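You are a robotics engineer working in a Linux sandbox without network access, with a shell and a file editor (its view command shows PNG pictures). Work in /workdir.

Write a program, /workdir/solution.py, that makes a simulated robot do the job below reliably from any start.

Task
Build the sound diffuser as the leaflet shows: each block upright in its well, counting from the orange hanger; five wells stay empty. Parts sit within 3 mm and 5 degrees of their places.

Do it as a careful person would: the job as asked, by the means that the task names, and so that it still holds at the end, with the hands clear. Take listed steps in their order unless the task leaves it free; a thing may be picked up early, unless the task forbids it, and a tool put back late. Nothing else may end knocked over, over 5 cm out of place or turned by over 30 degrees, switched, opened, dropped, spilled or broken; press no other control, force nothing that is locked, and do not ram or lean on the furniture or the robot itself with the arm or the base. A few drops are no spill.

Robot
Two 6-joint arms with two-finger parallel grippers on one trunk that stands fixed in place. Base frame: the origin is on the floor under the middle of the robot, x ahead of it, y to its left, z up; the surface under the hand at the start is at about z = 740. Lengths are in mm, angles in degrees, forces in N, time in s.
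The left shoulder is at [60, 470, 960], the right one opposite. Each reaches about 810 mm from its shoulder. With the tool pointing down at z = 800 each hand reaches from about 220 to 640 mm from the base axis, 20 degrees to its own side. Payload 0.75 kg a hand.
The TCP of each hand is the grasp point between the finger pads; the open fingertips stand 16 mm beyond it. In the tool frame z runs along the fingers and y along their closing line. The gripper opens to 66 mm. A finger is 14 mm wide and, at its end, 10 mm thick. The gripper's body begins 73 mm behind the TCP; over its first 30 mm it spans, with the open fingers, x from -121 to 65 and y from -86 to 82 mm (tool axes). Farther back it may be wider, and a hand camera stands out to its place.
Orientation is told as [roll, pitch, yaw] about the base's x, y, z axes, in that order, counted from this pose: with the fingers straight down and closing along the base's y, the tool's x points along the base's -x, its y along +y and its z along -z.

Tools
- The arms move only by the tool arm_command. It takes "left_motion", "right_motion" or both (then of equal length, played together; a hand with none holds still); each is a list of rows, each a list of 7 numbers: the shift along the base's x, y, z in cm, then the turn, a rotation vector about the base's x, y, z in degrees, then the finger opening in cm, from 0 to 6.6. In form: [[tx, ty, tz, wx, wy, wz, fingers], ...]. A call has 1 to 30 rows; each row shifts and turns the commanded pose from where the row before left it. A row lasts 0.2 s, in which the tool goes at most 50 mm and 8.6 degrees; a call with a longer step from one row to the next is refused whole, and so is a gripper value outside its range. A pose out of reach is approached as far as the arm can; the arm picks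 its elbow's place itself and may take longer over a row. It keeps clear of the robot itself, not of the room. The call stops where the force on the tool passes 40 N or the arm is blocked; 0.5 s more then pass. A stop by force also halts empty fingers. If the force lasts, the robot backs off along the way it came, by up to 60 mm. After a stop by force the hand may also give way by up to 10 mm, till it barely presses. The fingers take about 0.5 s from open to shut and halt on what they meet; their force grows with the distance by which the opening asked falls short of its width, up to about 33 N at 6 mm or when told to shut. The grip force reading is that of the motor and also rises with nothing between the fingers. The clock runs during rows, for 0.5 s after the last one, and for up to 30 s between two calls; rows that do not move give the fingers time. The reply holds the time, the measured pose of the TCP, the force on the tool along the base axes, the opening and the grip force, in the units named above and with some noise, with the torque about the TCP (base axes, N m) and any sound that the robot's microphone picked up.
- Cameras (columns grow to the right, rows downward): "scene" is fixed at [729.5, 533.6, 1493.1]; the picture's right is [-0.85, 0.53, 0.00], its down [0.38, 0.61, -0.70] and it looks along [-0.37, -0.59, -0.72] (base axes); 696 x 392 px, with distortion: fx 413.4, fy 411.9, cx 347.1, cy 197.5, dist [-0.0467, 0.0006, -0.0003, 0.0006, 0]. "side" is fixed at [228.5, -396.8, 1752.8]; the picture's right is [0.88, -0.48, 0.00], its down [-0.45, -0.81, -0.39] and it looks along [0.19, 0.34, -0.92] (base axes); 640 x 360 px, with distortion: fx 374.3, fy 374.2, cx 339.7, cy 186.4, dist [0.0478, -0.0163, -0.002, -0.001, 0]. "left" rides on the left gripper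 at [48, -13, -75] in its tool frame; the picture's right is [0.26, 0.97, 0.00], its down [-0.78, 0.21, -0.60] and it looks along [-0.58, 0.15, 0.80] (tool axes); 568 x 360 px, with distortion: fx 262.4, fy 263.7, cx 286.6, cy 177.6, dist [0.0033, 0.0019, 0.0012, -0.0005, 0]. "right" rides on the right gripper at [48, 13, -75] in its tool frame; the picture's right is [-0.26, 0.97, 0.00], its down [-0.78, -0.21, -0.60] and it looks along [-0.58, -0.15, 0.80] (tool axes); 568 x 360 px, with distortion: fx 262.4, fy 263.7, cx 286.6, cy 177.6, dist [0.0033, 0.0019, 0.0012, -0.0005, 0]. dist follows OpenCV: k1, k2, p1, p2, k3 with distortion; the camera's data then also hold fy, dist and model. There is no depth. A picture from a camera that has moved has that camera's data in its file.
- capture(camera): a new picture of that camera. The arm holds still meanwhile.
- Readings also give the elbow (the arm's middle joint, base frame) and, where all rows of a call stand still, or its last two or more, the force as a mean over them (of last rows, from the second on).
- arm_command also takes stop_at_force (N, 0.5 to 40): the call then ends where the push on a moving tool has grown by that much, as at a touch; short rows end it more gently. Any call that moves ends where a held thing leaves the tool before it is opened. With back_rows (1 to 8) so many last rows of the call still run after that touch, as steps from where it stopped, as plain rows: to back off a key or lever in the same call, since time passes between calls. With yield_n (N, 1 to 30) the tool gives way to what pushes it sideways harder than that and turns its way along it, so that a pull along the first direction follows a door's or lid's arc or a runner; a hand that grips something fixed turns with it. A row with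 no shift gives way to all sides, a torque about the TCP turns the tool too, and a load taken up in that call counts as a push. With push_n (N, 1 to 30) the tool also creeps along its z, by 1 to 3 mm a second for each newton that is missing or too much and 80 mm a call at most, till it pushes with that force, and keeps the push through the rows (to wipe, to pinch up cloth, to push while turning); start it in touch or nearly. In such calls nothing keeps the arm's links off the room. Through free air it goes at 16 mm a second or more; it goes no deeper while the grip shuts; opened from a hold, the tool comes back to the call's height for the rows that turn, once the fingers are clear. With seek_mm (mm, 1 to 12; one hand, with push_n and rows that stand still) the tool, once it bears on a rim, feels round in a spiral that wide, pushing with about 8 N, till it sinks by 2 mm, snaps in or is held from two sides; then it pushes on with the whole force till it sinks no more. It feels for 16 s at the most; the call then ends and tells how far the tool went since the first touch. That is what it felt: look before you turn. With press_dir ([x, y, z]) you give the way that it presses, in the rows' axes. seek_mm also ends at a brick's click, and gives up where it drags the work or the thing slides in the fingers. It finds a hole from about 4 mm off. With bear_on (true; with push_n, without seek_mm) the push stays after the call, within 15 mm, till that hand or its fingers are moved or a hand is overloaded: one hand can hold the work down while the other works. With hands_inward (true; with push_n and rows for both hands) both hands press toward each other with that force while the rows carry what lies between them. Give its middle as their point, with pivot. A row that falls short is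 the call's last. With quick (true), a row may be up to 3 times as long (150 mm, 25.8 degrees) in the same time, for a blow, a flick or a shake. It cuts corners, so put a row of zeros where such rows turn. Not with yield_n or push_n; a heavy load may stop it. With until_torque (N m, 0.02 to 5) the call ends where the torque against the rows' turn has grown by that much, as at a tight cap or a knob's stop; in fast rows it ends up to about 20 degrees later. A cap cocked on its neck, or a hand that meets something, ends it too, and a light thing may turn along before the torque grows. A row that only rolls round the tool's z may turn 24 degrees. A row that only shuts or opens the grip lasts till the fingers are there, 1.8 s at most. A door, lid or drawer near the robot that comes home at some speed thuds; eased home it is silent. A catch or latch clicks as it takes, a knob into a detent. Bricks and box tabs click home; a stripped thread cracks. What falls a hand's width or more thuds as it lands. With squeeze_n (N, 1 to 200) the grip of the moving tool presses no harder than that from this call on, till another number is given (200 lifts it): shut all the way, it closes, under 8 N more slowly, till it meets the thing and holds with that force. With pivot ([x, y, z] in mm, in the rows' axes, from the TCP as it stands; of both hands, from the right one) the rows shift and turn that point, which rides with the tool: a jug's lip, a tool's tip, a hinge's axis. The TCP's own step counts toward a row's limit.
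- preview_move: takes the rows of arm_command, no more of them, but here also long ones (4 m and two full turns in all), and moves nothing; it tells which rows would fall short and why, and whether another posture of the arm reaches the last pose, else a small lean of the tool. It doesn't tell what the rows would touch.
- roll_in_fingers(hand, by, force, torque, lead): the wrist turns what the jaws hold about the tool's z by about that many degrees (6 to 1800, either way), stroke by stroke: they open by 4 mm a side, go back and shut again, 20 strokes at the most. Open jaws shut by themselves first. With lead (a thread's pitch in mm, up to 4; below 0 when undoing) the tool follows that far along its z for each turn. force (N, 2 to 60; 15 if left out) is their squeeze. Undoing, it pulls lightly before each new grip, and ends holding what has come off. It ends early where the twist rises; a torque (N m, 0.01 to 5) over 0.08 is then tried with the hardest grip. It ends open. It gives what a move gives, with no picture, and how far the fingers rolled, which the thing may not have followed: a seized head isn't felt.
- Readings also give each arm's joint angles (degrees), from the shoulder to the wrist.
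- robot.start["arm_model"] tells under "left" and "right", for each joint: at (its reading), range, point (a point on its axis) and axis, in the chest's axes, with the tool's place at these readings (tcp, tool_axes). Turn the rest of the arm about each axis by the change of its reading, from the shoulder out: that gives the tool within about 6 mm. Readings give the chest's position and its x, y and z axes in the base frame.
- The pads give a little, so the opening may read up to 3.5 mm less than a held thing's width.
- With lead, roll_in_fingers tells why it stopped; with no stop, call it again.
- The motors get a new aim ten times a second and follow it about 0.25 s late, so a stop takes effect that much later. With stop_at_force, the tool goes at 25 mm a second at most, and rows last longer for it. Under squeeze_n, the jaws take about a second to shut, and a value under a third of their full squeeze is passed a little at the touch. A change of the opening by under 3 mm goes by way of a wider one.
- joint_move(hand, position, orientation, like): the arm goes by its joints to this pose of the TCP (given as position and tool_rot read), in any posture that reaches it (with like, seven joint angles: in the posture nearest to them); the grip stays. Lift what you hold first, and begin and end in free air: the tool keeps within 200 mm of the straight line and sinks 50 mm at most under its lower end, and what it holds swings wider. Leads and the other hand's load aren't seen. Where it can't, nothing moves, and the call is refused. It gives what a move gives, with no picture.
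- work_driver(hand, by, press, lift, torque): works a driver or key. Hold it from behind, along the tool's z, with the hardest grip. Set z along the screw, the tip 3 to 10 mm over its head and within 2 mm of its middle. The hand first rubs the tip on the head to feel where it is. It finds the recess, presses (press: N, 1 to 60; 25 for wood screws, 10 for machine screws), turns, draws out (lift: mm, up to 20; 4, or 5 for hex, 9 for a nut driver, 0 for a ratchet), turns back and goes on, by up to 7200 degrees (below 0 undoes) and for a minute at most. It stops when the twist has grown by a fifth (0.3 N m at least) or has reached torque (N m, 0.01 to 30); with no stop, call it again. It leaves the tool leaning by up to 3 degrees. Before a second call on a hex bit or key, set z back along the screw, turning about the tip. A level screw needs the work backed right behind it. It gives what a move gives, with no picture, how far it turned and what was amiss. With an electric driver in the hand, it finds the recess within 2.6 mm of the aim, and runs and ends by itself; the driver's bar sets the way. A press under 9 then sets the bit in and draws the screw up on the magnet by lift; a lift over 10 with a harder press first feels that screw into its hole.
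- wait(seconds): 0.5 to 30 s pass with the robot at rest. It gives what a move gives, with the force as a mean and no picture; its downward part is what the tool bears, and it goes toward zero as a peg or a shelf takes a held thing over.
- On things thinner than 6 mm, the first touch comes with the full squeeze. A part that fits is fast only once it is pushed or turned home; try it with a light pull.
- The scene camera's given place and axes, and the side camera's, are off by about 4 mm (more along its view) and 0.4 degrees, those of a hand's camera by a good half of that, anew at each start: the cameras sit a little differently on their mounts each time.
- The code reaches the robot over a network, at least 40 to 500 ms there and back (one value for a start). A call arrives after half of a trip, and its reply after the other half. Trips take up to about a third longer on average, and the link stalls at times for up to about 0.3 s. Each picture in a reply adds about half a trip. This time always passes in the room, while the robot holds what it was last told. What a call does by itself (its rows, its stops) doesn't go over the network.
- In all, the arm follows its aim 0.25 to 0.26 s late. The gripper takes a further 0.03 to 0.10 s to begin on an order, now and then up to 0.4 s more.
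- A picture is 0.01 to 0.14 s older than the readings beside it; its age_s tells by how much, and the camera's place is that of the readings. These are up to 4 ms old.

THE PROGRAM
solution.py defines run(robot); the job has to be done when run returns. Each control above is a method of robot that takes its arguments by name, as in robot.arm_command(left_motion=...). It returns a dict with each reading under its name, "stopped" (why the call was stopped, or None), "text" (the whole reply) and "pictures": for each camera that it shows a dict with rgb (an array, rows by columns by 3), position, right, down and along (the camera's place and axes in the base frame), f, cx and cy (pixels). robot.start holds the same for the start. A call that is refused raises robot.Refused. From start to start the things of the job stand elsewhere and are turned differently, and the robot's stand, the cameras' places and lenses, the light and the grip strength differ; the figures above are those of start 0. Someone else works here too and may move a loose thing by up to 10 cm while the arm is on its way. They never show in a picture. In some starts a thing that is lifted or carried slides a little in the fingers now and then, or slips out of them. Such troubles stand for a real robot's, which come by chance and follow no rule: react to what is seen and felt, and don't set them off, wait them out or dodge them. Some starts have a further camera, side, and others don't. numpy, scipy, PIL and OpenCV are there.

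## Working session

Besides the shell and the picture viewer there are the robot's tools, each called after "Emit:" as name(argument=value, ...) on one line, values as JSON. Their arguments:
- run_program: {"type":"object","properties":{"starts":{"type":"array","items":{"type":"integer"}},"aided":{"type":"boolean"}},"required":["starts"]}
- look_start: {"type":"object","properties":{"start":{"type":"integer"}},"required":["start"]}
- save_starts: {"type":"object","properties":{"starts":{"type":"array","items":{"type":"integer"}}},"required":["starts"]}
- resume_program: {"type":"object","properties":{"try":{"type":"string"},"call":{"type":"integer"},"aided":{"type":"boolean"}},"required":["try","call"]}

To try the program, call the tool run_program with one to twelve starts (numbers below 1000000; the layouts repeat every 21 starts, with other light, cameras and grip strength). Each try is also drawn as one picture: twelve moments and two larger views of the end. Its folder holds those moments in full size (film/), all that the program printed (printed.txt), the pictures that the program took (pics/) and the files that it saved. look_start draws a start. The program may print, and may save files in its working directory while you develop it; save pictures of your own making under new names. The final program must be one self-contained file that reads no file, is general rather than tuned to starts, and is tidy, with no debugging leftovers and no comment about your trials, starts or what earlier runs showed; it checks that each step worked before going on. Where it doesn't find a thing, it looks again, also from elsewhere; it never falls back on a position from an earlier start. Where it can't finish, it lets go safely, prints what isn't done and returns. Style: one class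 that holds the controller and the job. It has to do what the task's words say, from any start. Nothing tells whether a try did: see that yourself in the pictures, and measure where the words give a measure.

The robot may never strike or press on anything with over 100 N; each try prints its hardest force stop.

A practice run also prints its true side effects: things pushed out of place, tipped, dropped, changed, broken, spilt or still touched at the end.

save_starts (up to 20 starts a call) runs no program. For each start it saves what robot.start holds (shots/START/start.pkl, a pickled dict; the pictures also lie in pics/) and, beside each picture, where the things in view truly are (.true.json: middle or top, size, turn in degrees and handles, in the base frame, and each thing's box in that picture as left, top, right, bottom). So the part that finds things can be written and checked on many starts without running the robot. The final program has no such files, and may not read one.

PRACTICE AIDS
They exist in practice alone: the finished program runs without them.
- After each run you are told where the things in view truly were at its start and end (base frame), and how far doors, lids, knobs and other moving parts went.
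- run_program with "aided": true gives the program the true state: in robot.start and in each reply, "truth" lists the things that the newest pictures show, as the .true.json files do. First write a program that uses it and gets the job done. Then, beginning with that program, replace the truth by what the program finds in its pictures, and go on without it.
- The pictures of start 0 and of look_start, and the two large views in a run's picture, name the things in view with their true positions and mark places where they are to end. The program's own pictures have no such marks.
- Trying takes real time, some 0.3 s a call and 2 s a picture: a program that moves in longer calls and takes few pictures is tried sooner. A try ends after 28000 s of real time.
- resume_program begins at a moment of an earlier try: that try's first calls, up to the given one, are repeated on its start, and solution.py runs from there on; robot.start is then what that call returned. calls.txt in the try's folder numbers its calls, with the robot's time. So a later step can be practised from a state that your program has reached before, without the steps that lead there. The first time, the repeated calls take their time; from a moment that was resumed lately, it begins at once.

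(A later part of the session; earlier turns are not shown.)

```bash
cd /workdir/dev; cat src/c_class.py
```

```text
# --------------------------------------------------------------------------------------------------- the robot

class DiffuserBuilder:
    """Controls both arms and does the job. A step that goes wrong raises RuntimeError, and build() recovers from it."""

    def __init__(self, robot):
        self.robot = robot
        self.rng = np.random.default_rng(0)
        self.frame = None
        self.blocks = []
        self.mat = None
        self.ground = np.full(GRID.shape[:2], TABLE)
        self.mat_colours = {name: [mat_samples(picture['rgb'])] for name, picture in robot.start['pictures'].items()}
        self.arms = {}
        for name, side in SIDE.items():
            arm = self.arms[name] = Record(
                name=name, side=side, shoulder=np.array([60.0, -470.0 * side, 960.0]), errors=np.zeros(len(ERROR_SPREAD)),
                error_cov=np.diag(ERROR_SPREAD ** 2), sightings=[], held=None, opening=OPEN, command=None, parked=False,
                drag=np.zeros(6), lead=np.array([0, 0.35, 0.55, 0, 0, 0]))
            self.note(arm, robot.start)
            arm.mount = inv(arm.read) @ camera_pose(robot.start['pictures'][name])

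    # ------------------------------------------------------------------------------------------------ moving

    def note(self, arm, reply):
        """Keeps an arm's readings."""
        rot = Rotation.from_euler('xyz', reply[arm.name + '_tool_rot'], degrees=True).as_matrix() @ DOWN
        arm.read = pose(reply[arm.name + '_position'], rot)
        arm.q = np.delete(np.array(reply[arm.name + '_joint angles'], float), 2) * [arm.side, 1, 1, arm.side, 1, arm.side]
        steps = jacobian(arm.shoulder, arm.q, arm.read)
        arm.q += np.linalg.solve(steps.T @ steps + np.eye(6), steps.T @ pose_twist(inv(forward(arm.shoulder, arm.q)) @ arm.read))
        arm.gap = reply[arm.name + '_finger_gap']
        arm.force = np.array(reply[arm.name + '_force'])  #DBG
        if arm.held is not None:
            arm.held.pose = self.tool(arm) @ arm.grip

    @staticmethod
    def load(arm):
        return 0.0 if arm.held is None else 0.6e-6 * WIDTH ** 2 * HEIGHT[arm.held.colour]

    def tool(self, arm):
        """The tool's true pose."""
        return correction(arm.shoulder, arm.errors, arm.q, self.load(arm)) @ arm.read

    def joints_for(self, arm, tool):
        """The readings at which the tool truly has these poses, drawn in toward the shoulder where they are out of reach."""
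        tool = inv(foot(arm.shoulder, arm.errors)) @ tool
        wrist = tool[..., :3, 3] - tool[..., :3, 2] * HAND
        share = np.sqrt((REACH ** 2 - wrist[..., 2:] ** 2) / (wrist[..., :2] ** 2).sum(-1, keepdims=True))
        tool[..., :2, 3] -= np.maximum(1 - share, 0) * wrist[..., :2]
        true = backward(0, tool)
        return true - joint_errors(arm.errors, true - arm.errors[:6], self.load(arm))

    @staticmethod
    def strain(arm, tool):
        """How awkward these poses are for the arm; infinite where it cannot take them."""
        tool = inv(foot(arm.shoulder, arm.errors)) @ tool
        wrist = tool[..., :3, 3] - tool[..., :3, 2] * HAND
        q, stretch = backward(0, tool) - arm.errors[:6], np.linalg.norm(wrist, axis=-1)
        able = ((stretch < REACH - 2) & (np.hypot(wrist[..., 0], wrist[..., 1]) > 170)
                & (q > [-100, -60, 10, -100, 20, -160]).all(-1) & (q < [100, 70, 150, 100, 118, 160]).all(-1))
        strain = 0.6 * np.maximum((stretch - 540) / 60, 0) ** 4 + 0.5 * np.maximum((abs(q[..., 5]) - 80) / 60, 0) ** 2
        return np.where(able, strain, np.inf)

    def orders_for(self, arm, q):
        """The joint orders that hold the soft joints at q against gravity and friction."""
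        return q + SAG * gravity(q, self.load(arm)) + FRICTION * arm.drag + arm.lead

    def send(self, arm, commands):
        """Plays commanded poses, one a row, splitting steps that are too long."""
        rows, last = [], arm.command
        for command in commands:
            turn = pose_twist(command @ inv(last))[3:]
            shift = command[:3, 3] - last[:3, 3]
            count = int(max(np.linalg.norm(shift) / 48, np.linalg.norm(turn) / 8.3)) + 1
            rows += [np.r_[shift / 10 / count, turn / count, arm.opening / 10].round(8).tolist()] * count
            last = command
        arm.command, arm.parked = None, False
        for first in range(0, len(rows), 30):
            reply = self.robot.arm_command(**{arm.name + '_motion': rows[first:first + 30]})
            self.note(arm, reply)
            servo(self, arm, rows[first:first + 30], last, reply)  #DBG
            if reply['stopped']:
                raise RuntimeError(f"the {arm.name} arm stopped: {reply['stopped']}")
        arm.command = last

    def follow(self, arm, start, path, learn):
        """Moves through joint readings, leading each joint by its friction, and learns from where it ends."""
        orders, before = [], start
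        for q in path:
            moving = (abs(q - before) > 0.002) & (abs(path[-1] - start) + abs(path[-1] - before) > 0.1)
            arm.drag = np.where(moving, np.sign(q - before), arm.drag)
            orders.append(self.orders_for(arm, q))
            before = q
        self.send(arm, forward(arm.shoulder, np.array(orders)))
        arm.lead = arm.lead + learn * np.clip(path[-1] - arm.q, -0.6, 0.6)

    def glide(self, arm, *tools, step=10.0, learn=0.3):
        """Goes straight through true poses, by about step mm a row."""
        way = self.tool(arm)[None]
        for tool in tools:
            twist = pose_twist(inv(way[-1]) @ tool)
            count = int(max(np.linalg.norm(twist[:3]) / step, np.linalg.norm(twist[3:]) / 2)) + 3
            way = np.r_[way, between(way[-1], tool, eased(count))]
        path = self.joints_for(arm, way)
        self.follow(arm, path[0], path[1:], learn)

    def shift(self, arm, *steps):
        """Plain shifts of the commanded pose, the finest moves there are as long as no heavy joint turns back."""
        commands = [arm.command]
        for step in steps:
            commands += list(pose(np.outer(eased(int(np.linalg.norm(step) / 2.5) + 2), step)) @ commands[-1])
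        self.send(arm, commands[1:])

    def settle(self, arm, tool, point, within, step=10.0, tries=5):
        """Goes straight to a pose and corrects it until a point of the tool's frame is at its place; tells if it is."""
        for attempt in range(tries):
            self.glide(arm, tool, step=step, learn=0.5 if attempt else 0.3)
            now = self.tool(arm)
            miss = (carry(now, [point]) - carry(tool, [point]))[0]
            trace('   settle', miss, pose_twist(now @ inv(tool))[3:], 'F', arm.force)  #DBG
            if np.hypot(*miss[:2]) < within and abs(miss[2]) < 1.5 * within and np.linalg.norm(pose_twist(inv(now) @ tool)[3:]) < within:
                return True
            if miss[2] > 5:
                break
        return False

    def set_fingers(self, arm, opening):
        arm.opening = opening
        self.send(arm, [arm.command] * 4)

    def jump(self, arm, q):
        """Goes by the joints to q, which makes the commanded pose known."""
        arm.drag = np.zeros(6)
        command = forward(arm.shoulder, self.orders_for(arm, q))
        turn = Rotation.from_matrix(command[:3, :3] @ DOWN).as_euler('xyz', degrees=True)
        like = np.insert(q * [arm.side, 1, 1, arm.side, 1, arm.side], 2, 0)
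        self.note(arm, self.robot.joint_move(hand=arm.name, position=command[:3, 3].tolist(),
                                             orientation=turn.tolist(), like=like.tolist()))
        arm.command = command

    def headroom(self, arm, tools):
        """How far the hand and its load are above the travelling height at these poses."""
        points = hand_parts(OPEN).reshape(-1, 3)
        if arm.held is not None:
            points = np.r_[points, carry(arm.grip, box_corners(half_size(arm.held.colour)))]
        points = carry(tools, points)
        return (points[..., 2] - np.maximum(on_map(self.ground, points) + 15, FLOOR)).min(-1)

    def above(self, arm, tool):
        return raised(tool, max(0.0, -self.headroom(arm, tool)))

    def travel(self, arm, tool):
        """Rises to the travelling height and swings to a pose there, with the other arm out of the way."""
        for other in self.arms.values():
            if other is not arm and not other.parked:
                self.park(other)
        self.swing(arm, tool)

    def swing(self, arm, tool):
        if self.headroom(arm, self.tool(arm)) < -8:
            self.glide(arm, self.above(arm, self.tool(arm)), step=18)
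        ends = np.array([arm.q, self.joints_for(arm, tool)])
        wrists = links(ends)[1][:, 3]
        ends = np.c_[ends[:, 0], np.hypot(wrists[:, 0], wrists[:, 1]), wrists[:, 2], ends[:, 3:]]
        count = int((abs(ends[1] - ends[0]) / [3.2, 32, 32, 5.5, 5.5, 5.5]).max() * 1.3) + 3
        way = ends[0] + eased(count)[:, None] * (ends[1] - ends[0])
        for _ in range(3):
            way[:-1, 1] = np.minimum(way[:-1, 1], np.sqrt(REACH ** 2 - way[:-1, 2] ** 2))
            wrists = np.c_[way[:, 1] * np.cos(np.radians(way[:, 0])), way[:, 1] * np.sin(np.radians(way[:, 0])), way[:, 2]]
            path = np.c_[arm_angles(wrists), way[:, 3:]]
            tools = correction(arm.shoulder, arm.errors, path, 0.0) @ forward(arm.shoulder, path)
            way[:-1, 2] -= np.minimum(self.headroom(arm, tools)[:-1], 0)
        self.follow(arm, arm.q, path, 0.3)

    def park(self, arm):
        target = pose((300, -440 * arm.side, 1050), tool_rot(0, 0))
        if arm.command is None:
            self.jump(arm, self.joints_for(arm, target))
        else:
            self.swing(arm, target)
        arm.parked = True

    # ------------------------------------------------------------------------------------------------ looking

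    def picture(self, name):
        """A new labelled picture, with the best known pose of its camera."""
        picture = self.robot.capture(camera=name)['pictures'][name]
        rgb, lens = undistorted(picture)
        view = Record(name=name, rgb=rgb, lens=lens, read=camera_pose(picture), pose=camera_pose(picture))
        if len(self.mat_colours[name]) < 8:
            self.mat_colours[name].append(mat_samples(rgb))
        view.labels = classify(rgb, np.median(np.concatenate(self.mat_colours[name]), 0))
        if name in self.arms:
            arm = self.arms[name]
            view.q, view.load = arm.q, self.load(arm)
            view.pose = self.camera(arm, arm.errors, view)
            view.tool = view.pose @ inv(self.mount(arm))
            mask = np.zeros(rgb.shape[:2], np.uint8)
            for side in (-1, 1):
                paint(mask, view, carry(view.tool, (FINGER + [0, arm.gap / 2, 0]) * [1, side, 1]), 1)
            margin = 9 if len(arm.sightings) > 5 else 25
            view.labels[cv2.dilate(mask, np.ones((margin, margin), np.uint8)) > 0] = HIDDEN
        view.labels[:3] = view.labels[-3:] = view.labels[:, :3] = view.labels[:, -3:] = HIDDEN
        keep(self, view)  #DBG
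        return view

    @staticmethod
    def mount(arm):
        return arm.mount @ twist_pose(arm.errors[15:])

    @staticmethod
    def camera(arm, errors, view):
        return correction(arm.shoulder, errors, view.q, view.load) @ view.read @ twist_pose(errors[15:])

    def look_at(self, arm, target, yaw, tilt, height, across=0.0):
        """A picture with the target above the fingertips, from the given height of the TCP or as near as the arm gets."""
        tool = self.above(arm, pose((*arm.shoulder[:2], height), tool_rot(yaw, tilt)))
        eye = tool @ self.mount(arm)
        sight = eye[:3, :3] @ [0, -0.3, 1] + across * tool[:3, 1]
        tool[:2, 3] += target[:2] - eye[:2, 3] - sight[:2] * (target[2] - eye[2, 3]) / sight[2]
        home = arm.shoulder[:2] + [260, 120 * arm.side] + tool[:2, 2] * HAND
        for _ in range(40):
            if np.isfinite(self.strain(arm, tool)) and self.headroom(arm, tool) > -1:
                self.travel(arm, tool)
                return self.picture(arm.name)
            tool[:2, 3] += 0.04 * (home - tool[:2, 3])
        return None

    def sight_frame(self, arm, view):
        """Finds the lattice in a hand's picture and refines the arm's errors with it; tells if it did."""
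        nudges = arm.errors + 0.01 * np.eye(len(arm.errors))
        slope = np.array([pose_twist(inv(self.frame) @ self.camera(arm, errors, view) @ inv(view.pose) @ self.frame)
                          for errors in nudges]).T / 0.01
        steps = jacobian(arm.shoulder, view.q, self.frame)
        noise = 0.03 ** 2 * steps @ steps.T + np.diag([0.1] * 3 + [0.02] * 3) ** 2
        doubt = slope @ arm.error_cov @ slope.T + noise
        for attempt in range(4):
            start, spread = self.frame, [2.0] * 3 + [0.7] * 3
            if attempt:
                start = search_lattice(view, self.frame, 2 * doubt + np.diag([2] * 3 + [0.1] * 3), [], self.rng)
            if attempt or len(arm.sightings) < 6:
                spread = [8.0] * 3 + [4.0] * 3
            fit = fit_lattice(view, start, spread, [])
            miss = pose_twist(inv(self.frame) @ fit.pose)
            if fit.matched > max(50, 0.75 * fit.shown) and miss @ np.linalg.solve(doubt + fit.cov, miss) < 6 ** 2:
                weight = np.linalg.inv(np.linalg.cholesky(fit.cov + noise))
                arm.sightings.append((view.q, view.load, view.read, inv(view.pose) @ fit.pose, weight))
                self.solve_errors(arm)
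                return True
        return False

    def solve_errors(self, arm):
        q, load, read, seen, weight = (np.array(column) for column in zip(*arm.sightings))
        views = Record(q=q, load=load, read=read)

        def misses(errors):
            miss = pose_twist(inv(self.frame) @ self.camera(arm, errors, views) @ seen)
            return np.r_[(weight @ miss[..., None]).ravel(), errors / ERROR_SPREAD]

        best = least_squares(misses, arm.errors, x_scale=ERROR_SPREAD, loss='soft_l1' if len(q) > 3 else 'linear',
                             f_scale=2, ftol=1e-4)
        arm.errors, arm.error_cov = best.x, np.linalg.inv(best.jac.T @ best.jac)

    def calibrate(self, arm):
        """Looks at the empty frame from many postures; returns the views."""
        arm.errors, arm.error_cov, arm.sightings = 0 * arm.errors, np.diag(ERROR_SPREAD ** 2), []
        views = []
        for yaw, tilt, height in CALIBRATION:
            view = self.look_at(arm, self.frame[:3, 3], yaw * arm.side, tilt, height)
            if view is not None:
                self.sight_frame(arm, view)
                views.append(view)
        trace('calibrated', arm.name, len(arm.sightings), len(views), arm.errors)  #DBG
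        if len(arm.sightings) < 8:
            raise RuntimeError(f'the {arm.name} camera saw too little of the frame')
        for view in views:
            view.pose = self.camera(arm, arm.errors, view)
        return views

    def find_frame(self):
        """The empty frame's rough pose, from the fixed cameras."""
        for arm in self.arms.values():
            if not arm.parked:
                self.park(arm)
        views = [self.picture(name) for name in self.mat_colours if name not in self.arms]
        return max(map(frame_from_above, views), key=lambda match: match[0])[1]

    def set_up(self):
        """Finds the frame, calibrates both arms on it and surveys the table."""
        self.frame = self.find_frame()
        views = [view for arm in self.arms.values() for view in self.calibrate(arm)]
        trace('frame', self.frame[:3, 3], heading(self.frame))  #DBG
        self.survey(views)

    def put_frame(self, frame):
        """Takes a new pose of the frame, and of the blocks in it."""
        for block in self.placed():
            block.pose = frame @ inv(self.frame) @ block.pose
        self.frame = frame

    def track_frame(self, view, search):
        """Follows the loose frame, which a touch may shift, in a hand's picture; tells if it showed clearly."""
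        before = self.frame
        if search:
            self.put_frame(search_lattice(view, before, np.diag([50, 50, 0.1, 0.01, 0.01, 10]) ** 2, self.placed(), self.rng))
        fit = fit_lattice(view, self.frame, (3, 3, 0.01, 0.001, 0.001, 1.5), self.blocks)
        self.put_frame(fit.pose)
        rim = carry(self.frame, lattice_lines(-2.4, 2.4))
        labels = sample(view.labels, project(view, rim[~hidden_by(view.pose[:3, 3], rim, self.blocks)]), HIDDEN)
        trace('  frame', pose_twist(inv(before) @ fit.pose)[[0, 1, 5]], fit.matched, fit.shown, np.sqrt(np.diag(fit.cov))[[0, 1, 5]], (labels == MAT).sum(), len(labels))  #DBG
        if fit.matched > max(25, 0.6 * fit.shown) and fit.cov[0, 0] + fit.cov[1, 1] < 0.7 ** 2 and (labels == MAT).sum() < 3:
            return True
        self.put_frame(before)
        return False

    def locate_frame(self, arm):
        """Looks at the frame from one posture after another until it is found."""
        for attempt, (yaw, tilt, across) in enumerate(GLANCES):
            view = self.look_at(arm, self.frame[:3, 3], yaw * arm.side, tilt, 930 if attempt < 2 else 1020, across * arm.side)
            if view is not None:
                if arm.held is not None:
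                    self.check_grip(arm, view)
                if self.track_frame(view, search=False) or self.track_frame(view, search=True):
                    return
        raise RuntimeError('the frame is not to be seen')

    def placed(self):
        return [block for block in self.blocks if block.well is not None]

    def others(self, block):
        return [other for other in self.blocks if other is not block]

    def off_frame(self, points):
        """How far outside the frame's walls these points are."""
        return (abs((points - self.frame[:3, 3]) @ self.frame[:3, :2]) - FRAME_HALF[:2]).max(-1)

    def survey(self, views=()):
        """Looks over the whole table with both hands and finds the blocks anew."""
        views, stray = list(views), 0 if self.mat is None else 30
        for arm in sorted(self.arms.values(), key=lambda arm: arm.parked):
            for ahead, aside, yaw, tilt in SURVEY + stray * self.rng.uniform(-1, 1, (len(SURVEY), 4)) * [1, 1, 0.6, 0.2]:
                target = np.array([self.frame[0, 3] + ahead, self.frame[1, 3] / 2 - arm.side * aside, TABLE])
                views.append(self.look_at(arm, target, yaw * arm.side, tilt, 1030))
        views = [view for view in views if view is not None]
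        self.map_table(views)
        self.find_blocks(views)
        trace('survey', [sum(block.colour == colour for block in self.blocks) for colour in HEIGHT])  #DBG
        dump('survey', (self, views))  #DBG

    def map_table(self, views):
        """Maps where the mat is bare, and the slope of the leaflet and whatever else stands on it behind the frame."""
        bare = sum(sample(view.labels, project(view, GRID), HIDDEN) == MAT for view in views) >= 2
        self.mat = bare if self.mat is None else bare | self.mat
        behind = (GRID[..., 0] > self.frame[0, 3] + 170) & (self.mat.sum(0) > 20)
        covered = cv2.morphologyEx(np.uint8(behind & ~self.mat), cv2.MORPH_OPEN, disc(36))
        self.ground = TABLE + covered * np.minimum(1.6 * CELL * np.cumsum(covered, 0), 280)

    def find_blocks(self, views):
        """Checks the blocks in the frame and finds those on the table."""
        self.blocks = self.placed()
        allowed = (cv2.dilate(np.uint8(self.mat), disc(40)) > 0) & (self.off_frame(GRID) > 0)
        found = []
        for colour, height in HEIGHT.items():
            wanted = len(self.open_wells(colour))
            found += [find_standing(views, colour, place, self.blocks)
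                      for place in likely_places(views, colour, height, allowed, wanted + 3 * (wanted > 0))]
        for block in sorted(found, key=lambda block: 3 * block.votes[1] - block.votes[0]):
            near = nearest_views(views, block.pose[:3, 3])
            block.pose = fit_block(block, STANDING, near, self.blocks).pose
            agree, deny = outline_votes(block, near, self.blocks)
            apart = all(np.linalg.norm(block.pose[:2, 3] - other.pose[:2, 3]) > WIDTH - 4 for other in self.blocks)
            trace('  found', block.colour, block.pose[:2, 3], int(agree), int(deny), apart)  #DBG
            if apart and agree > max(100, 4 * deny) and sum(other.colour == block.colour for other in self.blocks) < 5:
                self.blocks.append(block)
```

```bash
cd /workdir/dev; cat src/d_job.py; cat ../solution.py; cat build.py dbg.py ed.py
```

```text
    # ----------------------------------------------------------------------------------------------- planning

    def open_wells(self, colour):
        filled = [block.well for block in self.placed()]
        return [well for well in WELLS[colour] if well not in filled]

    @staticmethod
    def block_gaps(tools, blocks):
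        return box_gaps(tools, hand_parts(AJAR), np.array([block.pose for block in blocks]).reshape(-1, 4, 4),
                        np.array([half_size(block.colour) for block in blocks]).reshape(-1, 3))

    def grip_costs(self, colour, poses, fixed, movable=()):
        """What it costs to grip a block or set it down at these poses, by pose, arm and tilt."""
        tools = poses[:, None] @ grasp(colour, TILTS)
        costs = np.stack([np.maximum(self.strain(arm, tools), self.strain(arm, raised(tools, 90))) for arm in self.arms.values()], 1)
        able = np.isfinite(costs).any(1)
        tools, parts = tools[able], hand_parts(AJAR)
        points = carry(tools, parts.reshape(-1, 3))
        least = np.c_[(points[..., 2] - on_map(self.ground, points)).min(1), self.block_gaps(tools, fixed),
                      box_gaps(tools, parts, raised(self.frame, -FRAME_HALF[2])[None], FRAME_HALF[None])].min(1)
        gaps = self.block_gaps(tools, movable)
        crowding = np.zeros(able.shape)
        crowding[able] = np.where(least > 2.5, 0.3 * np.exp(-abs(least) / 6), np.inf)
        crowding[able] += np.where(gaps > 3, 0.3 * np.exp(-abs(gaps) / 6), BLOCKER_COST).sum(1)
        return costs + crowding[:, None] + 0.2 * (TILTS / 40) ** 2

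    def pick_costs(self, block, fixed=()):
        """The ways round in which a block can be taken, and their costs."""
        poses = block.pose @ pose(rot=spin(2, 90.0 * np.arange(4)))
        movable = [other for other in self.others(block) if other.well is None]
        return poses, self.grip_costs(block.colour, poses, self.placed() + list(fixed), movable)

    def well_costs(self, well, colour, fixed, movable=()):
        """What it costs to fill a well, by quarter turn, leading corner, arm and tilt."""
        upright = self.grip_costs(colour, self.frame @ in_well(well, colour, np.arange(4)), fixed, movable)
        stands = {block.well: HEIGHT[block.colour] - DEPTH for block in fixed}
        costs = np.stack([upright, upright], 1)
        for hand, arm in enumerate(self.arms.values()):
            for index, corner in enumerate(self.leading_corners(arm)):
                tools = (self.frame @ in_well(well, colour, np.arange(4), corner, 0, 0, LEAN))[:, None] @ grasp(colour, TILTS)
                brushed = sum((stands.get(tuple(well - step), 0) / 70) ** 3 for step in np.diag(corner))
                costs[:, index, hand] += 0.5 * self.strain(arm, tools) + brushed
        return costs

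    def leading_corners(self, arm):
        """The two corners of a well toward which the arm can slide a block by turning its waist alone."""
        x, y, _ = carry(inv(self.frame), [arm.shoulder])[0]
        return np.sign([(y, -x), (-y, x)]).astype(int)

    def next_well(self, colour):
        """The well that the other blocks of its colour would hinder most."""
        wells = self.open_wells(colour)

        def cost_as_last(well):
            fixed = [Record(colour=colour, well=other, pose=self.frame @ in_well(other, colour)) for other in wells if other != well]
            return self.well_costs(well, colour, self.placed() + fixed).min()

        while len(wells) > 1:
            wells.remove(min(wells, key=cost_as_last))
        return wells[0]

    def spot_costs(self, colour, count):
        """Random bare spots for a block, as poses, and their costs."""
        bare = cv2.erode(cv2.morphologyEx(np.uint8(self.mat), cv2.MORPH_CLOSE, disc(8)), disc(30)) > 0
        places = GRID[bare & (self.off_frame(GRID) > 34) & (self.ground < TABLE + 1) & (abs(GRID[..., 1]) < 450)
                      & (GRID[..., 0] < self.frame[0, 3] + 130)] + [0, 0, HEIGHT[colour] / 2]
        for block in self.blocks:
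            places = places[np.linalg.norm(places[:, :2] - block.pose[:2, 3], axis=1) > 66]
        central = np.exp(-abs(places[:, 1]) / 130)
        places = self.rng.choice(places, count, p=central / central.sum())
        poses = pose(places, spin(2, self.rng.uniform(0, 90, count)))[:, None] @ pose(rot=spin(2, 90.0 * np.arange(4)))
        return poses, self.grip_costs(colour, poses.reshape(-1, 4, 4), self.blocks).reshape(count, 4, len(SIDE), -1)

    def cheapest(self, picks, onward):
        """The best first move, given what it costs to go on from each arm and tilt."""
        block, poses, costs = min(picks, key=lambda pick: (pick[2] + onward).min())
        turn, hand, tilt = np.unravel_index((costs + onward).argmin(), costs.shape)
        return Record(block=block, start=poses[turn], arm=list(self.arms.values())[hand], tilt=TILTS[tilt], grip=(hand, tilt),
                      cost=(costs + onward).min(), well=None)

    def plan_move(self, colour):
        """The next move toward filling a well: straight into it, to a spot on the way, or of another block out of the way."""
        well = self.next_well(colour)
        loose = [block for block in self.blocks if block.well is None]
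        picks = [(block, *self.pick_costs(block)) for block in loose if block.colour == colour]
        if not picks:
            raise RuntimeError(f'a {colour} block is missing')
        entries = self.well_costs(well, colour, self.placed(), loose)
        move = self.cheapest(picks, entries.min((0, 1)))
        quarter, corner = np.unravel_index(entries[(..., *move.grip)].argmin(), (4, 2))
        move.well, move.quarter, move.corner = well, quarter, self.leading_corners(move.arm)[corner]
        move.end = self.frame @ in_well(well, colour, quarter)
        for count in (120, 400):
            if move.cost > RELAY_COST * (1 if count < 200 else 2.2):
                spots, costs = self.spot_costs(colour, count)
                onward = entries.min((0, 1))
                for _ in range(2):
                    relays = costs + RELAY_COST + (costs + onward).min((1, 2, 3), keepdims=True)
                    onward = np.minimum(onward, relays.min((0, 1)))
                relay = self.cheapest(picks, relays.min((0, 1)))
                if relay.cost < move.cost:
                    move = relay
                    move.end = spots.reshape(-1, 4, 4)[relays[(..., *move.grip)].argmin()]
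        if move.well is not None:
            filled = Record(colour=colour, pose=move.end)
            for block in loose:
                if block is not move.block and self.off_frame(block.pose[:3, 3]) < 180:
                    if self.pick_costs(block, [filled])[1].min() > self.pick_costs(block)[1].min() + 0.8:
                        return self.aside(block, [move])
        return self.unblocked(move, [])

    def unblocked(self, move, waiting):
        """The move itself or, if a loose block is in its way, the move that takes that block aside."""
        if not np.isfinite(move.cost):
            raise RuntimeError(f'no arm can move the {move.block.colour} block')
        loose = [block for block in self.others(move.block) if block.well is None]
        gaps = self.block_gaps(np.array([move.start, move.end]) @ grasp(move.block.colour, move.tilt), loose).min(0)
        return self.aside(loose[gaps.argmin()], waiting + [move]) if (gaps <= 3).any() else move

    def aside(self, block, waiting):
        """A move of a block to a spot where it hinders none of the waiting moves."""
        tools = np.array([end @ grasp(move.block.colour, move.tilt) for move in waiting for end in (move.start, move.end)])
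        spots, costs = self.spot_costs(block.colour, 300)
        hinders = box_gaps(tools, hand_parts(AJAR), spots[:, 0], np.tile(half_size(block.colour), (len(spots), 1))).min(0) < 15
        costs += np.where(hinders, np.inf, np.exp(-self.off_frame(spots[:, 0, :3, 3]) / 80))[:, None, None, None]
        move = self.cheapest([(block, *self.pick_costs(block, [move.block for move in waiting]))], costs.min((0, 1)))
        move.end = spots.reshape(-1, 4, 4)[costs[(..., *move.grip)].argmin()]
        return self.unblocked(move, waiting)

    # ----------------------------------------------------------------------------------------------- handling

    def confirm(self, arm, block, spread):
        """Checks in a close picture that a block stands where it should, and refines its pose."""
        view = self.picture(arm.name)
        fit = fit_block(block, spread, [view], self.others(block), (12, 6, 3))
        shift = pose_twist(inv(block.pose) @ fit.pose)
        agree, deny = outline_votes(Record(colour=block.colour, pose=fit.pose), [view], self.others(block))
        trace('  confirm', shift, fit.matched, fit.shown, 'votes', int(agree), int(deny))  #DBG
        if agree < 2 * deny or abs(shift).max() > 15:
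            raise RuntimeError(f'a {block.colour} block is not where it should be')
        block.pose = fit.pose

    def pick(self, arm, block, start, tilt):
        """Grips a block and finds how it lies in the hand."""
        block.pose, hold = start, grasp(block.colour, tilt)
        arm.opening = AJAR
        self.travel(arm, self.above(arm, block.pose @ hold))
        self.glide(arm, raised(block.pose @ hold, 32), step=15)
        self.confirm(arm, block, STANDING)
        self.settle(arm, block.pose @ hold, (0, 0, 0), 2.0, step=6, tries=3)
        if np.linalg.norm((self.tool(arm) - block.pose @ hold)[:3, 3]) > 4:
            raise RuntimeError(f'the fingers did not get down beside the {block.colour} block')
        self.set_fingers(arm, SHUT)
        if abs(arm.gap - WIDTH + 1) > 2.5:
            self.set_fingers(arm, OPEN)
            raise RuntimeError(f'the fingers did not close on the {block.colour} block')
        view = self.picture(arm.name)
        lies = pose_twist(inv(hold @ inv(view.tool) @ block.pose))
        block.pose = block.pose @ twist_pose(lies * [0, 1, 0, 1, 0, 1])
        fit = fit_block(block, GRIPPED, [view], self.others(block), (3,))
        trace('  gripped', arm.gap, 'lies', lies, 'fit', pose_twist(inv(block.pose) @ fit.pose), fit.matched, fit.shown)  #DBG
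        block.pose = fit.pose
        arm.held, arm.grip = block, inv(view.tool) @ fit.pose
        self.check_grip(arm, view)  #DBG

    def check_grip(self, arm, view):
        """Checks that the block is still in the hand, and follows it if it has slid."""
        block = arm.held
        block.pose = view.tool @ arm.grip
        fit = fit_block(block, HELD, [view], [], (12, 6, 3))
        slide = pose_twist(inv(block.pose) @ fit.pose)
        trace('  grip', slide, fit.matched, fit.shown, np.sqrt(np.diag(fit.cov))[[0, 2, 4]], 'gap', arm.gap)  #DBG

    def release(self, arm, rest):
        """Lets go of a block that should come to rest at this pose, and checks that it does."""
        block, arm.held = arm.held, None
        self.set_fingers(arm, AJAR)
        block.pose = rest
        self.glide(arm, raised(self.tool(arm), 32), step=8)
        self.confirm(arm, block, STANDING)

    def set_down(self, arm, spot):
        """Stands the held block on the table."""
        self.travel(arm, self.above(arm, spot @ inv(arm.grip)))
        self.check_grip(arm, self.picture(arm.name))
        self.settle(arm, raised(spot @ inv(arm.grip), 6), arm.grip[:3, 3], 2.5, step=12, tries=2)
        self.glide(arm, raised(spot @ inv(arm.grip), -1), step=3, learn=0)
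        trace('  set down', pose_twist(inv(spot) @ arm.held.pose), 'F', arm.force)  #DBG
        self.release(arm, spot)

    def insert(self, arm, well, quarter, corner):
        """Dips the block's lowest corner into the well, slides it to the well's corner and lowers it along the walls."""
        block, seat = arm.held, in_well(well, arm.held.colour, quarter)
        tip = carry(inv(seat), [seat[:3, 3] + np.r_[corner, -1] * half_size(block.colour)])

        def tool(back, depth, lean):
            return self.frame @ in_well(well, block.colour, quarter, corner, back, depth, lean) @ inv(arm.grip)

        def tip_place():
            """How far the lowest corner is back from its place, and how deep under the rim."""
            place = carry(inv(self.frame) @ block.pose, tip)[0]
            return (carry(seat, tip)[0] - place)[:2] * corner, -place[2]

        def state(tag):  #DBG
            trace('  ', tag, 'back', tip_place()[0], 'depth %.1f' % tip_place()[1], 'rot', pose_twist(block.pose @ inv(self.frame @ seat))[3:], 'F', arm.force)  #DBG

        self.locate_frame(arm)
        self.travel(arm, self.above(arm, tool(0, 0, 0)))
        beside = [HEIGHT[other.colour] - DEPTH for other in self.placed() if abs(np.subtract(other.well, well)).max() == 1]
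        if beside:
            self.settle(arm, tool(0, -max(beside) - 10, 0), carry(arm.grip, tip)[0], 2.0, step=12, tries=3)
        self.glide(arm, tool(0, -14, 0), step=10)
        state('low')  #DBG
        if tip_place()[1] < -22:
            raise RuntimeError(f'the {block.colour} block met something on its way down')
        for _ in range(8):
            across = spin(2, arm.q[0] + 90)[:, 0]
            across *= np.sign(across @ self.frame[:3, :2] @ corner)
            shares = abs(across @ self.frame[:3, :2])
            back = SET_BACK + 2 * (shares - 0.7)
            self.glide(arm, tool(back + 2 * shares, -12, LEAN), tool(back, -3.5, LEAN), step=4)
            state('hover')  #DBG
            self.check_grip(arm, self.picture(arm.name))
            turned = pose_twist(self.tool(arm) @ inv(tool(back, 0, LEAN)))[3:]
            if abs(tip_place()[0] - back).max() > 1.4 or abs(turned).max() > 0.9 or tip_place()[1] > 0:
                continue
            for _ in range(4):
                if tip_place()[1] < DIP - 0.5:
                    self.shift(arm, (0, 0, tip_place()[1] - DIP))
                    state('dip')  #DBG
            if tip_place()[1] < DIP - 1:
                continue
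            self.shift(arm, across * min(((tip_place()[0] + 2.6) / shares).max(), 8))
            state('slide')  #DBG
            self.shift(arm, (0, 0, tip_place()[1] - DEPTH + 1))
            state('down')  #DBG
            if tip_place()[1] > 0.6 * DEPTH:
                self.glide(arm, tool(0, DEPTH - 1, 0.5), learn=0)
                state('upright')  #DBG
                block.well = well
                self.release(arm, self.frame @ seat)
                return
            self.glide(arm, tool(0, -12, LEAN), learn=0)
        raise RuntimeError(f'the {block.colour} block did not go into its well')

    # ------------------------------------------------------------------------------------------------ the job

    def step(self):
        """Makes the next move; tells when the diffuser is complete."""
        colour = next((colour for colour in HEIGHT if self.open_wells(colour)), None)
        if colour is None:
            return True
        move = self.plan_move(colour)
        trace('MOVE', move.block.colour, move.arm.name, 'tilt', move.tilt, 'from', move.start[:2, 3].round(), round(heading(move.start)), 'to', (move.well, move.corner) if move.well else move.end[:2, 3].round(), round(heading(move.end)), 'cost %.1f' % move.cost)  #DBG
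        self.pick(move.arm, move.block, move.start, move.tilt)
        if move.well is None:
            self.set_down(move.arm, move.end)
        else:
            self.insert(move.arm, move.well, move.quarter, move.corner)
        return False

    def build(self):
        self.set_up()
        while not self.step():
            pass
        for arm in self.arms.values():
            self.park(arm)


def run(robot):
    DiffuserBuilder(robot).build()
import sys
sys.path.insert(0,'/workdir/dev')
from core import *
import traceback, time
def run(robot):
    b=DiffuserBuilder(Tape(robot)); t0=time.time()
    try:
        b.set_up(); trace('time',time.time()-t0,time.process_time())
        for colour in ('yellow','yellow','red','blue','black'):
            n=len(b.placed())
            for _ in range(4):
                try: move=b.plan_move(colour)
                except RuntimeError as e: trace('PLAN',e); break
                trace('MOVE', move.block.colour, move.arm.name, 'tilt', move.tilt, 'from', move.start[:2, 3].round(), round(heading(move.start)), 'to', (move.well, move.corner) if move.well else move.end[:2, 3].round(), round(heading(move.end)), 'cost %.1f' % move.cost)
                b.pick(move.arm, move.block, move.start, move.tilt)
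                if move.well is None: b.set_down(move.arm, move.end)
                else: b.insert(move.arm, move.well, move.quarter, move.corner); break
        for arm in b.arms.values(): b.park(arm)
    except Exception: trace(traceback.format_exc())
    trace('time',time.time()-t0,time.process_time())
import glob,sys
src=''.join(open(f).read() for f in sorted(glob.glob('/workdir/dev/src/*.py')))
dev=src.replace('from functools import partial',"import sys; sys.path.insert(0,'/workdir/dev')\nfrom dbg import trace, keep, dump, servo, Tape\nfrom functools import partial",1).replace('DiffuserBuilder(robot).build()','DiffuserBuilder(Tape(robot)).build()')
open('/workdir/dev/core.py','w').write(dev)
if 'dev' in sys.argv: open('/workdir/solution.py','w').write(dev)
if 'final' in sys.argv:
    out=''.join(l for l in src.splitlines(True) if '#DBG' not in l)
    while '\n\n\n ' in out: out=out.replace('\n\n\n ','\n\n ')
    open('/workdir/solution.py','w').write(out)
import os,pickle,time,io
os.environ['OMP_NUM_THREADS']=os.environ['OPENBLAS_NUM_THREADS']='1'
import numpy as np, cv2
cv2.setNumThreads(1)
np.set_printoptions(linewidth=250,suppress=True,precision=1)
LIVE='/runs/' in os.getcwd()
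OUT=open('out.txt','w') if LIVE else None
S={'call':0,'n':0,'quiet':False,'hook':None}
def trace(*a):
    if not S['quiet']: print('%4d'%S['call'],*a,file=OUT,flush=True)
class Pk(pickle.Pickler):
    def persistent_id(self,o): return 'robot' if isinstance(o,Tape) else None
    def reducer_override(self,o):
        if type(o).__name__=='DiffuserBuilder': return (dict,(list(o.__dict__.items()),))
        return NotImplemented
class Up(pickle.Unpickler):
    def persistent_load(self,p): return None
def dump(name,o):
    if LIVE:
        with open('%s_%04d.pkl'%(name,S['call']),'wb') as f: Pk(f).dump(o)
def undump(path): return Up(open(path,'rb')).load()
def keep(b,view):
    view.call=S['call']
    if LIVE:
        os.makedirs('views',exist_ok=True)
        with open('views/%04d.pkl'%S['call'],'wb') as f: Pk(f).dump((view,b.frame,b.blocks,{n:{k:v for k,v in vars(a).items() if k!='sightings'} for n,a in b.arms.items()}))
class Tape:
    def __init__(s,robot): s.robot=robot; s.start=robot.start; s.Refused=robot.Refused
    def __getattr__(s,name):
        def call(**k):
            S['call']+=1
            r=getattr(s.robot,name)(**k)
            if r.get('stopped') or 'sound' in r.get('text','').lower() or 'short' in r.get('text','').lower(): trace('TEXT',name,r.get('stopped'),'|',[l for l in r['text'].split('\n') if not l.startswith(('left_','right_','chest','time_s'))])
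            return r
        return call
def servo(b,arm,rows,last,reply):
    if LIVE:
        with open('servo.pkl','ab') as f: pickle.dump((S['call'],arm.name,np.array(rows),last,arm.q,arm.read,arm.drag,arm.lead,arm.force,reply[arm.name+'_wrist_torque'],b.load(arm),arm.gap,reply[arm.name+'_grip_force'],reply['time_s']),f)
def sub(p,*pairs):
    p='/workdir/dev/src/'+{'a':'a_geometry','b':'b_vision','c':'c_class','d':'d_job'}[p]+'.py'; s=open(p).read()
    for a,b in zip(pairs[::2],pairs[1::2]):
        assert s.count(a)==1,(p,s.count(a),a); s=s.replace(a,b)
    open(p,'w').write(s)
def cut(p,start,end,new):
    p='/workdir/dev/src/'+{'a':'a_geometry','b':'b_vision','c':'c_class','d':'d_job'}[p]+'.py'; s=open(p).read()
    assert s.count(start)==1,(start,s.count(start)); a=s.index(start); b=s.index(end,a+1) if end else len(s)
    open(p,'w').write(s[:a]+new+s[b:])
```

Emit:
run_program(starts=[9,10,11,12])

```text
start 9: the program ran to its end; ended at 439 s after 200 calls; force stops 0; side effects: none; picture: runs/013_start9/film.png
truly, at the start (base frame, mm): diffuser block middle [316.0, -18.0, 780.0], turned -163.0 degrees; diffuser block middle [322.0, -233.0, 767.0], turned 2.0 degrees; diffuser block middle [358.0, -292.0, 792.0], turned 10.0 degrees; diffuser block middle [339.0, 88.0, 755.0], turned 41.0 degrees; diffuser block middle [333.0, 158.0, 755.0], turned 19.0 degrees; diffuser block middle [555.0, -364.0, 792.0], turned 169.0 degrees; diffuser block middle [365.0, 247.0, 780.0], turned 124.0 degrees; diffuser block middle [405.0, -232.0, 767.0], turned 7.0 degrees; diffuser block middle [668.0, -204.0, 792.0], turned 173.0 degrees; diffuser block middle [529.0, -268.0, 767.0], turned -126.0 degrees; diffuser block middle [583.0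, 230.0, 755.0], turned -128.0 degrees; diffuser block middle [436.0, 253.0, 780.0], turned -49.0 degrees; diffuser block middle [584.0, 163.0, 780.0], turned 89.0 degrees; diffuser block middle [316.0, -90.0, 755.0], turned -64.0 degrees; diffuser block middle [592.0, -422.0, 767.0], turned 90.0 degrees; diffuser block middle [520.0, -449.0, 792.0], turned 46.0 degrees
truly, at the end (base frame, mm): diffuser block middle [316.0, -18.0, 780.0], turned -163.0 degrees; diffuser block middle [322.0, -233.0, 767.0], turned 2.0 degrees; diffuser block middle [358.0, -292.0, 792.0], turned 10.0 degrees; diffuser block middle [549.0, -164.0, 773.0], turned 0.0 degrees; diffuser block middle [333.0, 158.0, 755.0], turned 19.0 degrees; diffuser block middle [555.0, -364.0, 792.0], turned 169.0 degrees; diffuser block middle [365.0, 247.0, 780.0], turned 124.0 degrees; diffuser block middle [405.0, -232.0, 767.0], turned 7.0 degrees; diffuser block middle [668.0, -204.0, 792.0], turned 173.0 degrees; diffuser block middle [549.0, -80.0, 785.0], turned -90.0 degrees; diffuser block middle [508.0, 4.0, 773.0], turned -90.0 degrees; diffuser block middle [436.0, 253.0, 780.0], turned -49.0 degrees; diffuser block middle [584.0, 163.0, 780.0], turned 89.0 degrees; diffuser block middle [316.0, -90.0, 755.0], turned -64.0 degrees; diffuser block middle [592.0, -422.0, 767.0], turned 90.0 degrees; diffuser block middle [507.0, -38.0, 810.0], turned 0.0 degrees

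start 10: the program ran to its end; ended at 244 s after 121 calls; force stops 0; side effects: block yellow is still touched; picture: runs/013_start10/film.png
truly, at the start (base frame, mm): diffuser block middle [323.0, 213.0, 780.0], turned 157.0 degrees; diffuser block middle [396.0, -248.0, 767.0], turned -138.0 degrees; diffuser block middle [496.0, -337.0, 792.0], turned -69.0 degrees; diffuser block middle [334.0, 112.0, 755.0], turned 87.0 degrees; diffuser block middle [392.0, 115.0, 755.0], turned -100.0 degrees; diffuser block middle [627.0, -399.0, 792.0], turned 61.0 degrees; diffuser block middle [317.0, -55.0, 780.0], turned 13.0 degrees; diffuser block middle [345.0, -316.0, 767.0], turned 139.0 degrees; diffuser block middle [398.0, -394.0, 792.0], turned 20.0 degrees; diffuser block middle [594.0, -252.0, 767.0], turned -51.0 degrees; diffuser block middle [557.0, 140.0, 755.0], turned -36.0 degrees; diffuser block middle [457.0, 155.0, 780.0], turned -2.0 degrees; diffuser block middle [710.0, 204.0, 780.0], turned 180.0 degrees; diffuser block middle [664.0, -169.0, 755.0], turned 1.0 degrees; diffuser block middle [534.0, -420.0, 767.0], turned 93.0 degrees; diffuser block middle [515.0, -260.0, 792.0], turned 170.0 degrees
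truly, at the end (base frame, mm): diffuser block middle [323.0, 213.0, 780.0], turned 157.0 degrees; diffuser block middle [396.0, -248.0, 767.0], turned -138.0 degrees; diffuser block middle [496.0, -337.0, 792.0], turned -69.0 degrees; diffuser block middle [508.0, 6.0, 785.0], turned 0.0 degrees; diffuser block middle [392.0, 115.0, 755.0], turned -100.0 degrees; diffuser block middle [627.0, -399.0, 792.0], turned 61.0 degrees; diffuser block middle [317.0, -55.0, 780.0], turned 13.0 degrees; diffuser block middle [345.0, -316.0, 767.0], turned 139.0 degrees; diffuser block middle [398.0, -394.0, 792.0], turned 20.0 degrees; diffuser block middle [594.0, -252.0, 767.0], turned -51.0 degrees; diffuser block middle [557.0, 140.0, 755.0], turned -36.0 degrees; diffuser block middle [457.0, 155.0, 780.0], turned -2.0 degrees; diffuser block middle [710.0, 204.0, 780.0], turned 180.0 degrees; diffuser block middle [664.0, -169.0, 755.0], turned 1.0 degrees; diffuser block middle [534.0, -420.0, 767.0], turned 93.0 degrees; diffuser block middle [515.0, -260.0, 792.0], turned 170.0 degrees

start 11: the program ran to its end; ended at 277 s after 110 calls; force stops 0; side effects: none; picture: runs/013_start11/film.png
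truly, at the start (base frame, mm): diffuser block middle [335.0, 155.0, 780.0], turned -103.0 degrees; diffuser block middle [632.0, -237.0, 767.0], turned -116.0 degrees; diffuser block middle [579.0, -404.0, 792.0], turned -44.0 degrees; diffuser block middle [308.0, 14.0, 755.0], turned -74.0 degrees; diffuser block middle [550.0, 175.0, 755.0], turned 172.0 degrees; diffuser block middle [485.0, -368.0, 792.0], turned 12.0 degrees; diffuser block middle [485.0, 174.0, 780.0], turned 156.0 degrees; diffuser block middle [350.0, -209.0, 767.0], turned -132.0 degrees; diffuser block middle [416.0, -271.0, 792.0], turned -168.0 degrees; diffuser block middle [423.0, -188.0, 767.0], turned 175.0 degrees; diffuser block middle [412.0, 139.0, 755.0], turned -16.0 degrees; diffuser block middle [536.0, 255.0, 780.0], turned -107.0 degrees; diffuser block middle [672.0, 120.0, 780.0], turned 9.0 degrees; diffuser block middle [651.0, 38.0, 755.0], turned 152.0 degrees; diffuser block middle [558.0, -226.0, 767.0], turned -3.0 degrees; diffuser block middle [657.0, -60.0, 792.0], turned 81.0 degrees
truly, at the end (base frame, mm): diffuser block middle [335.0, 155.0, 780.0], turned -103.0 degrees; diffuser block middle [632.0, -237.0, 767.0], turned -116.0 degrees; diffuser block middle [579.0, -404.0, 792.0], turned -44.0 degrees; diffuser block middle [308.0, 14.0, 755.0], turned -74.0 degrees; diffuser block middle [550.0, 175.0, 755.0], turned 172.0 degrees; diffuser block middle [485.0, -368.0, 792.0], turned 12.0 degrees; diffuser block middle [485.0, 174.0, 780.0], turned 156.0 degrees; diffuser block middle [350.0, -209.0, 767.0], turned -132.0 degrees; diffuser block middle [416.0, -271.0, 792.0], turned -168.0 degrees; diffuser block middle [423.0, -188.0, 767.0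], turned 175.0 degrees; diffuser block middle [412.0, 139.0, 755.0], turned -16.0 degrees; diffuser block middle [536.0, 255.0, 780.0], turned -107.0 degrees; diffuser block middle [305.0, 280.0, 780.0], turned -80.0 degrees; diffuser block middle [651.0, 38.0, 755.0], turned 152.0 degrees; diffuser block middle [558.0, -226.0, 767.0], turned -3.0 degrees; diffuser block middle [657.0, -60.0, 792.0], turned 81.0 degrees

start 12: the program ran to its end; ended at 371 s after 172 calls; force stops 0; side effects: saddle tipped; saddle was pushed out of place; block yellow is still touched; picture: runs/013_start12/film.png
truly, at the start (base frame, mm): diffuser block middle [373.0, 204.0, 780.0], turned 172.0 degrees; diffuser block middle [343.0, -196.0, 767.0], turned -46.0 degrees; diffuser block middle [410.0, -236.0, 792.0], turned -98.0 degrees; diffuser block middle [312.0, 125.0, 755.0], turned -27.0 degrees; diffuser block middle [624.0, 173.0, 755.0], turned -16.0 degrees; diffuser block middle [705.0, -216.0, 792.0], turned -155.0 degrees; diffuser block middle [304.0, 38.0, 780.0], turned 152.0 degrees; diffuser block middle [307.0, -72.0, 767.0], turned -88.0 degrees; diffuser block middle [551.0, -349.0, 792.0], turned 105.0 degrees; diffuser block middle [495.0, -262.0, 767.0], turned -70.0 degrees; diffuser block middle [455.0, 207.0, 755.0], turned 59.0 degrees; diffuser block middle [685.0, 89.0, 780.0], turned -160.0 degrees; diffuser block middle [540.0, 201.0, 780.0], turned -157.0 degrees; diffuser block middle [698.0, 242.0, 755.0], turned -25.0 degrees; diffuser block middle [452.0, -132.0, 767.0], turned -101.0 degrees; diffuser block middle [330.0, -316.0, 792.0], turned 172.0 degrees
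truly, at the end (base frame, mm): diffuser block middle [373.0, 204.0, 780.0], turned 172.0 degrees; diffuser block middle [343.0, -196.0, 767.0], turned -46.0 degrees; diffuser block middle [410.0, -236.0, 792.0], turned -98.0 degrees; diffuser block middle [550.0, -64.0, 773.0], turned -90.0 degrees; diffuser block middle [624.0, 173.0, 755.0], turned -16.0 degrees; diffuser block middle [705.0, -216.0, 792.0], turned -155.0 degrees; diffuser block middle [500.0, -452.0, 780.0], turned 102.0 degrees; diffuser block middle [307.0, -72.0, 767.0], turned -88.0 degrees; diffuser block middle [551.0, -349.0, 792.0], turned 105.0 degrees; diffuser block middle [495.0, -262.0, 767.0], turned -70.0 degrees; diffuser block middle [455.0, 207.0, 755.0], turned 59.0 degrees; diffuser block middle [685.0, 89.0, 780.0], turned -160.0 degrees; diffuser block middle [540.0, 201.0, 780.0], turned -157.0 degrees; diffuser block middle [698.0, 242.0, 755.0], turned -25.0 degrees; diffuser block middle [452.0, -132.0, 767.0], turned -101.0 degrees; diffuser block middle [330.0, -316.0, 792.0], turned 172.0 degrees
```

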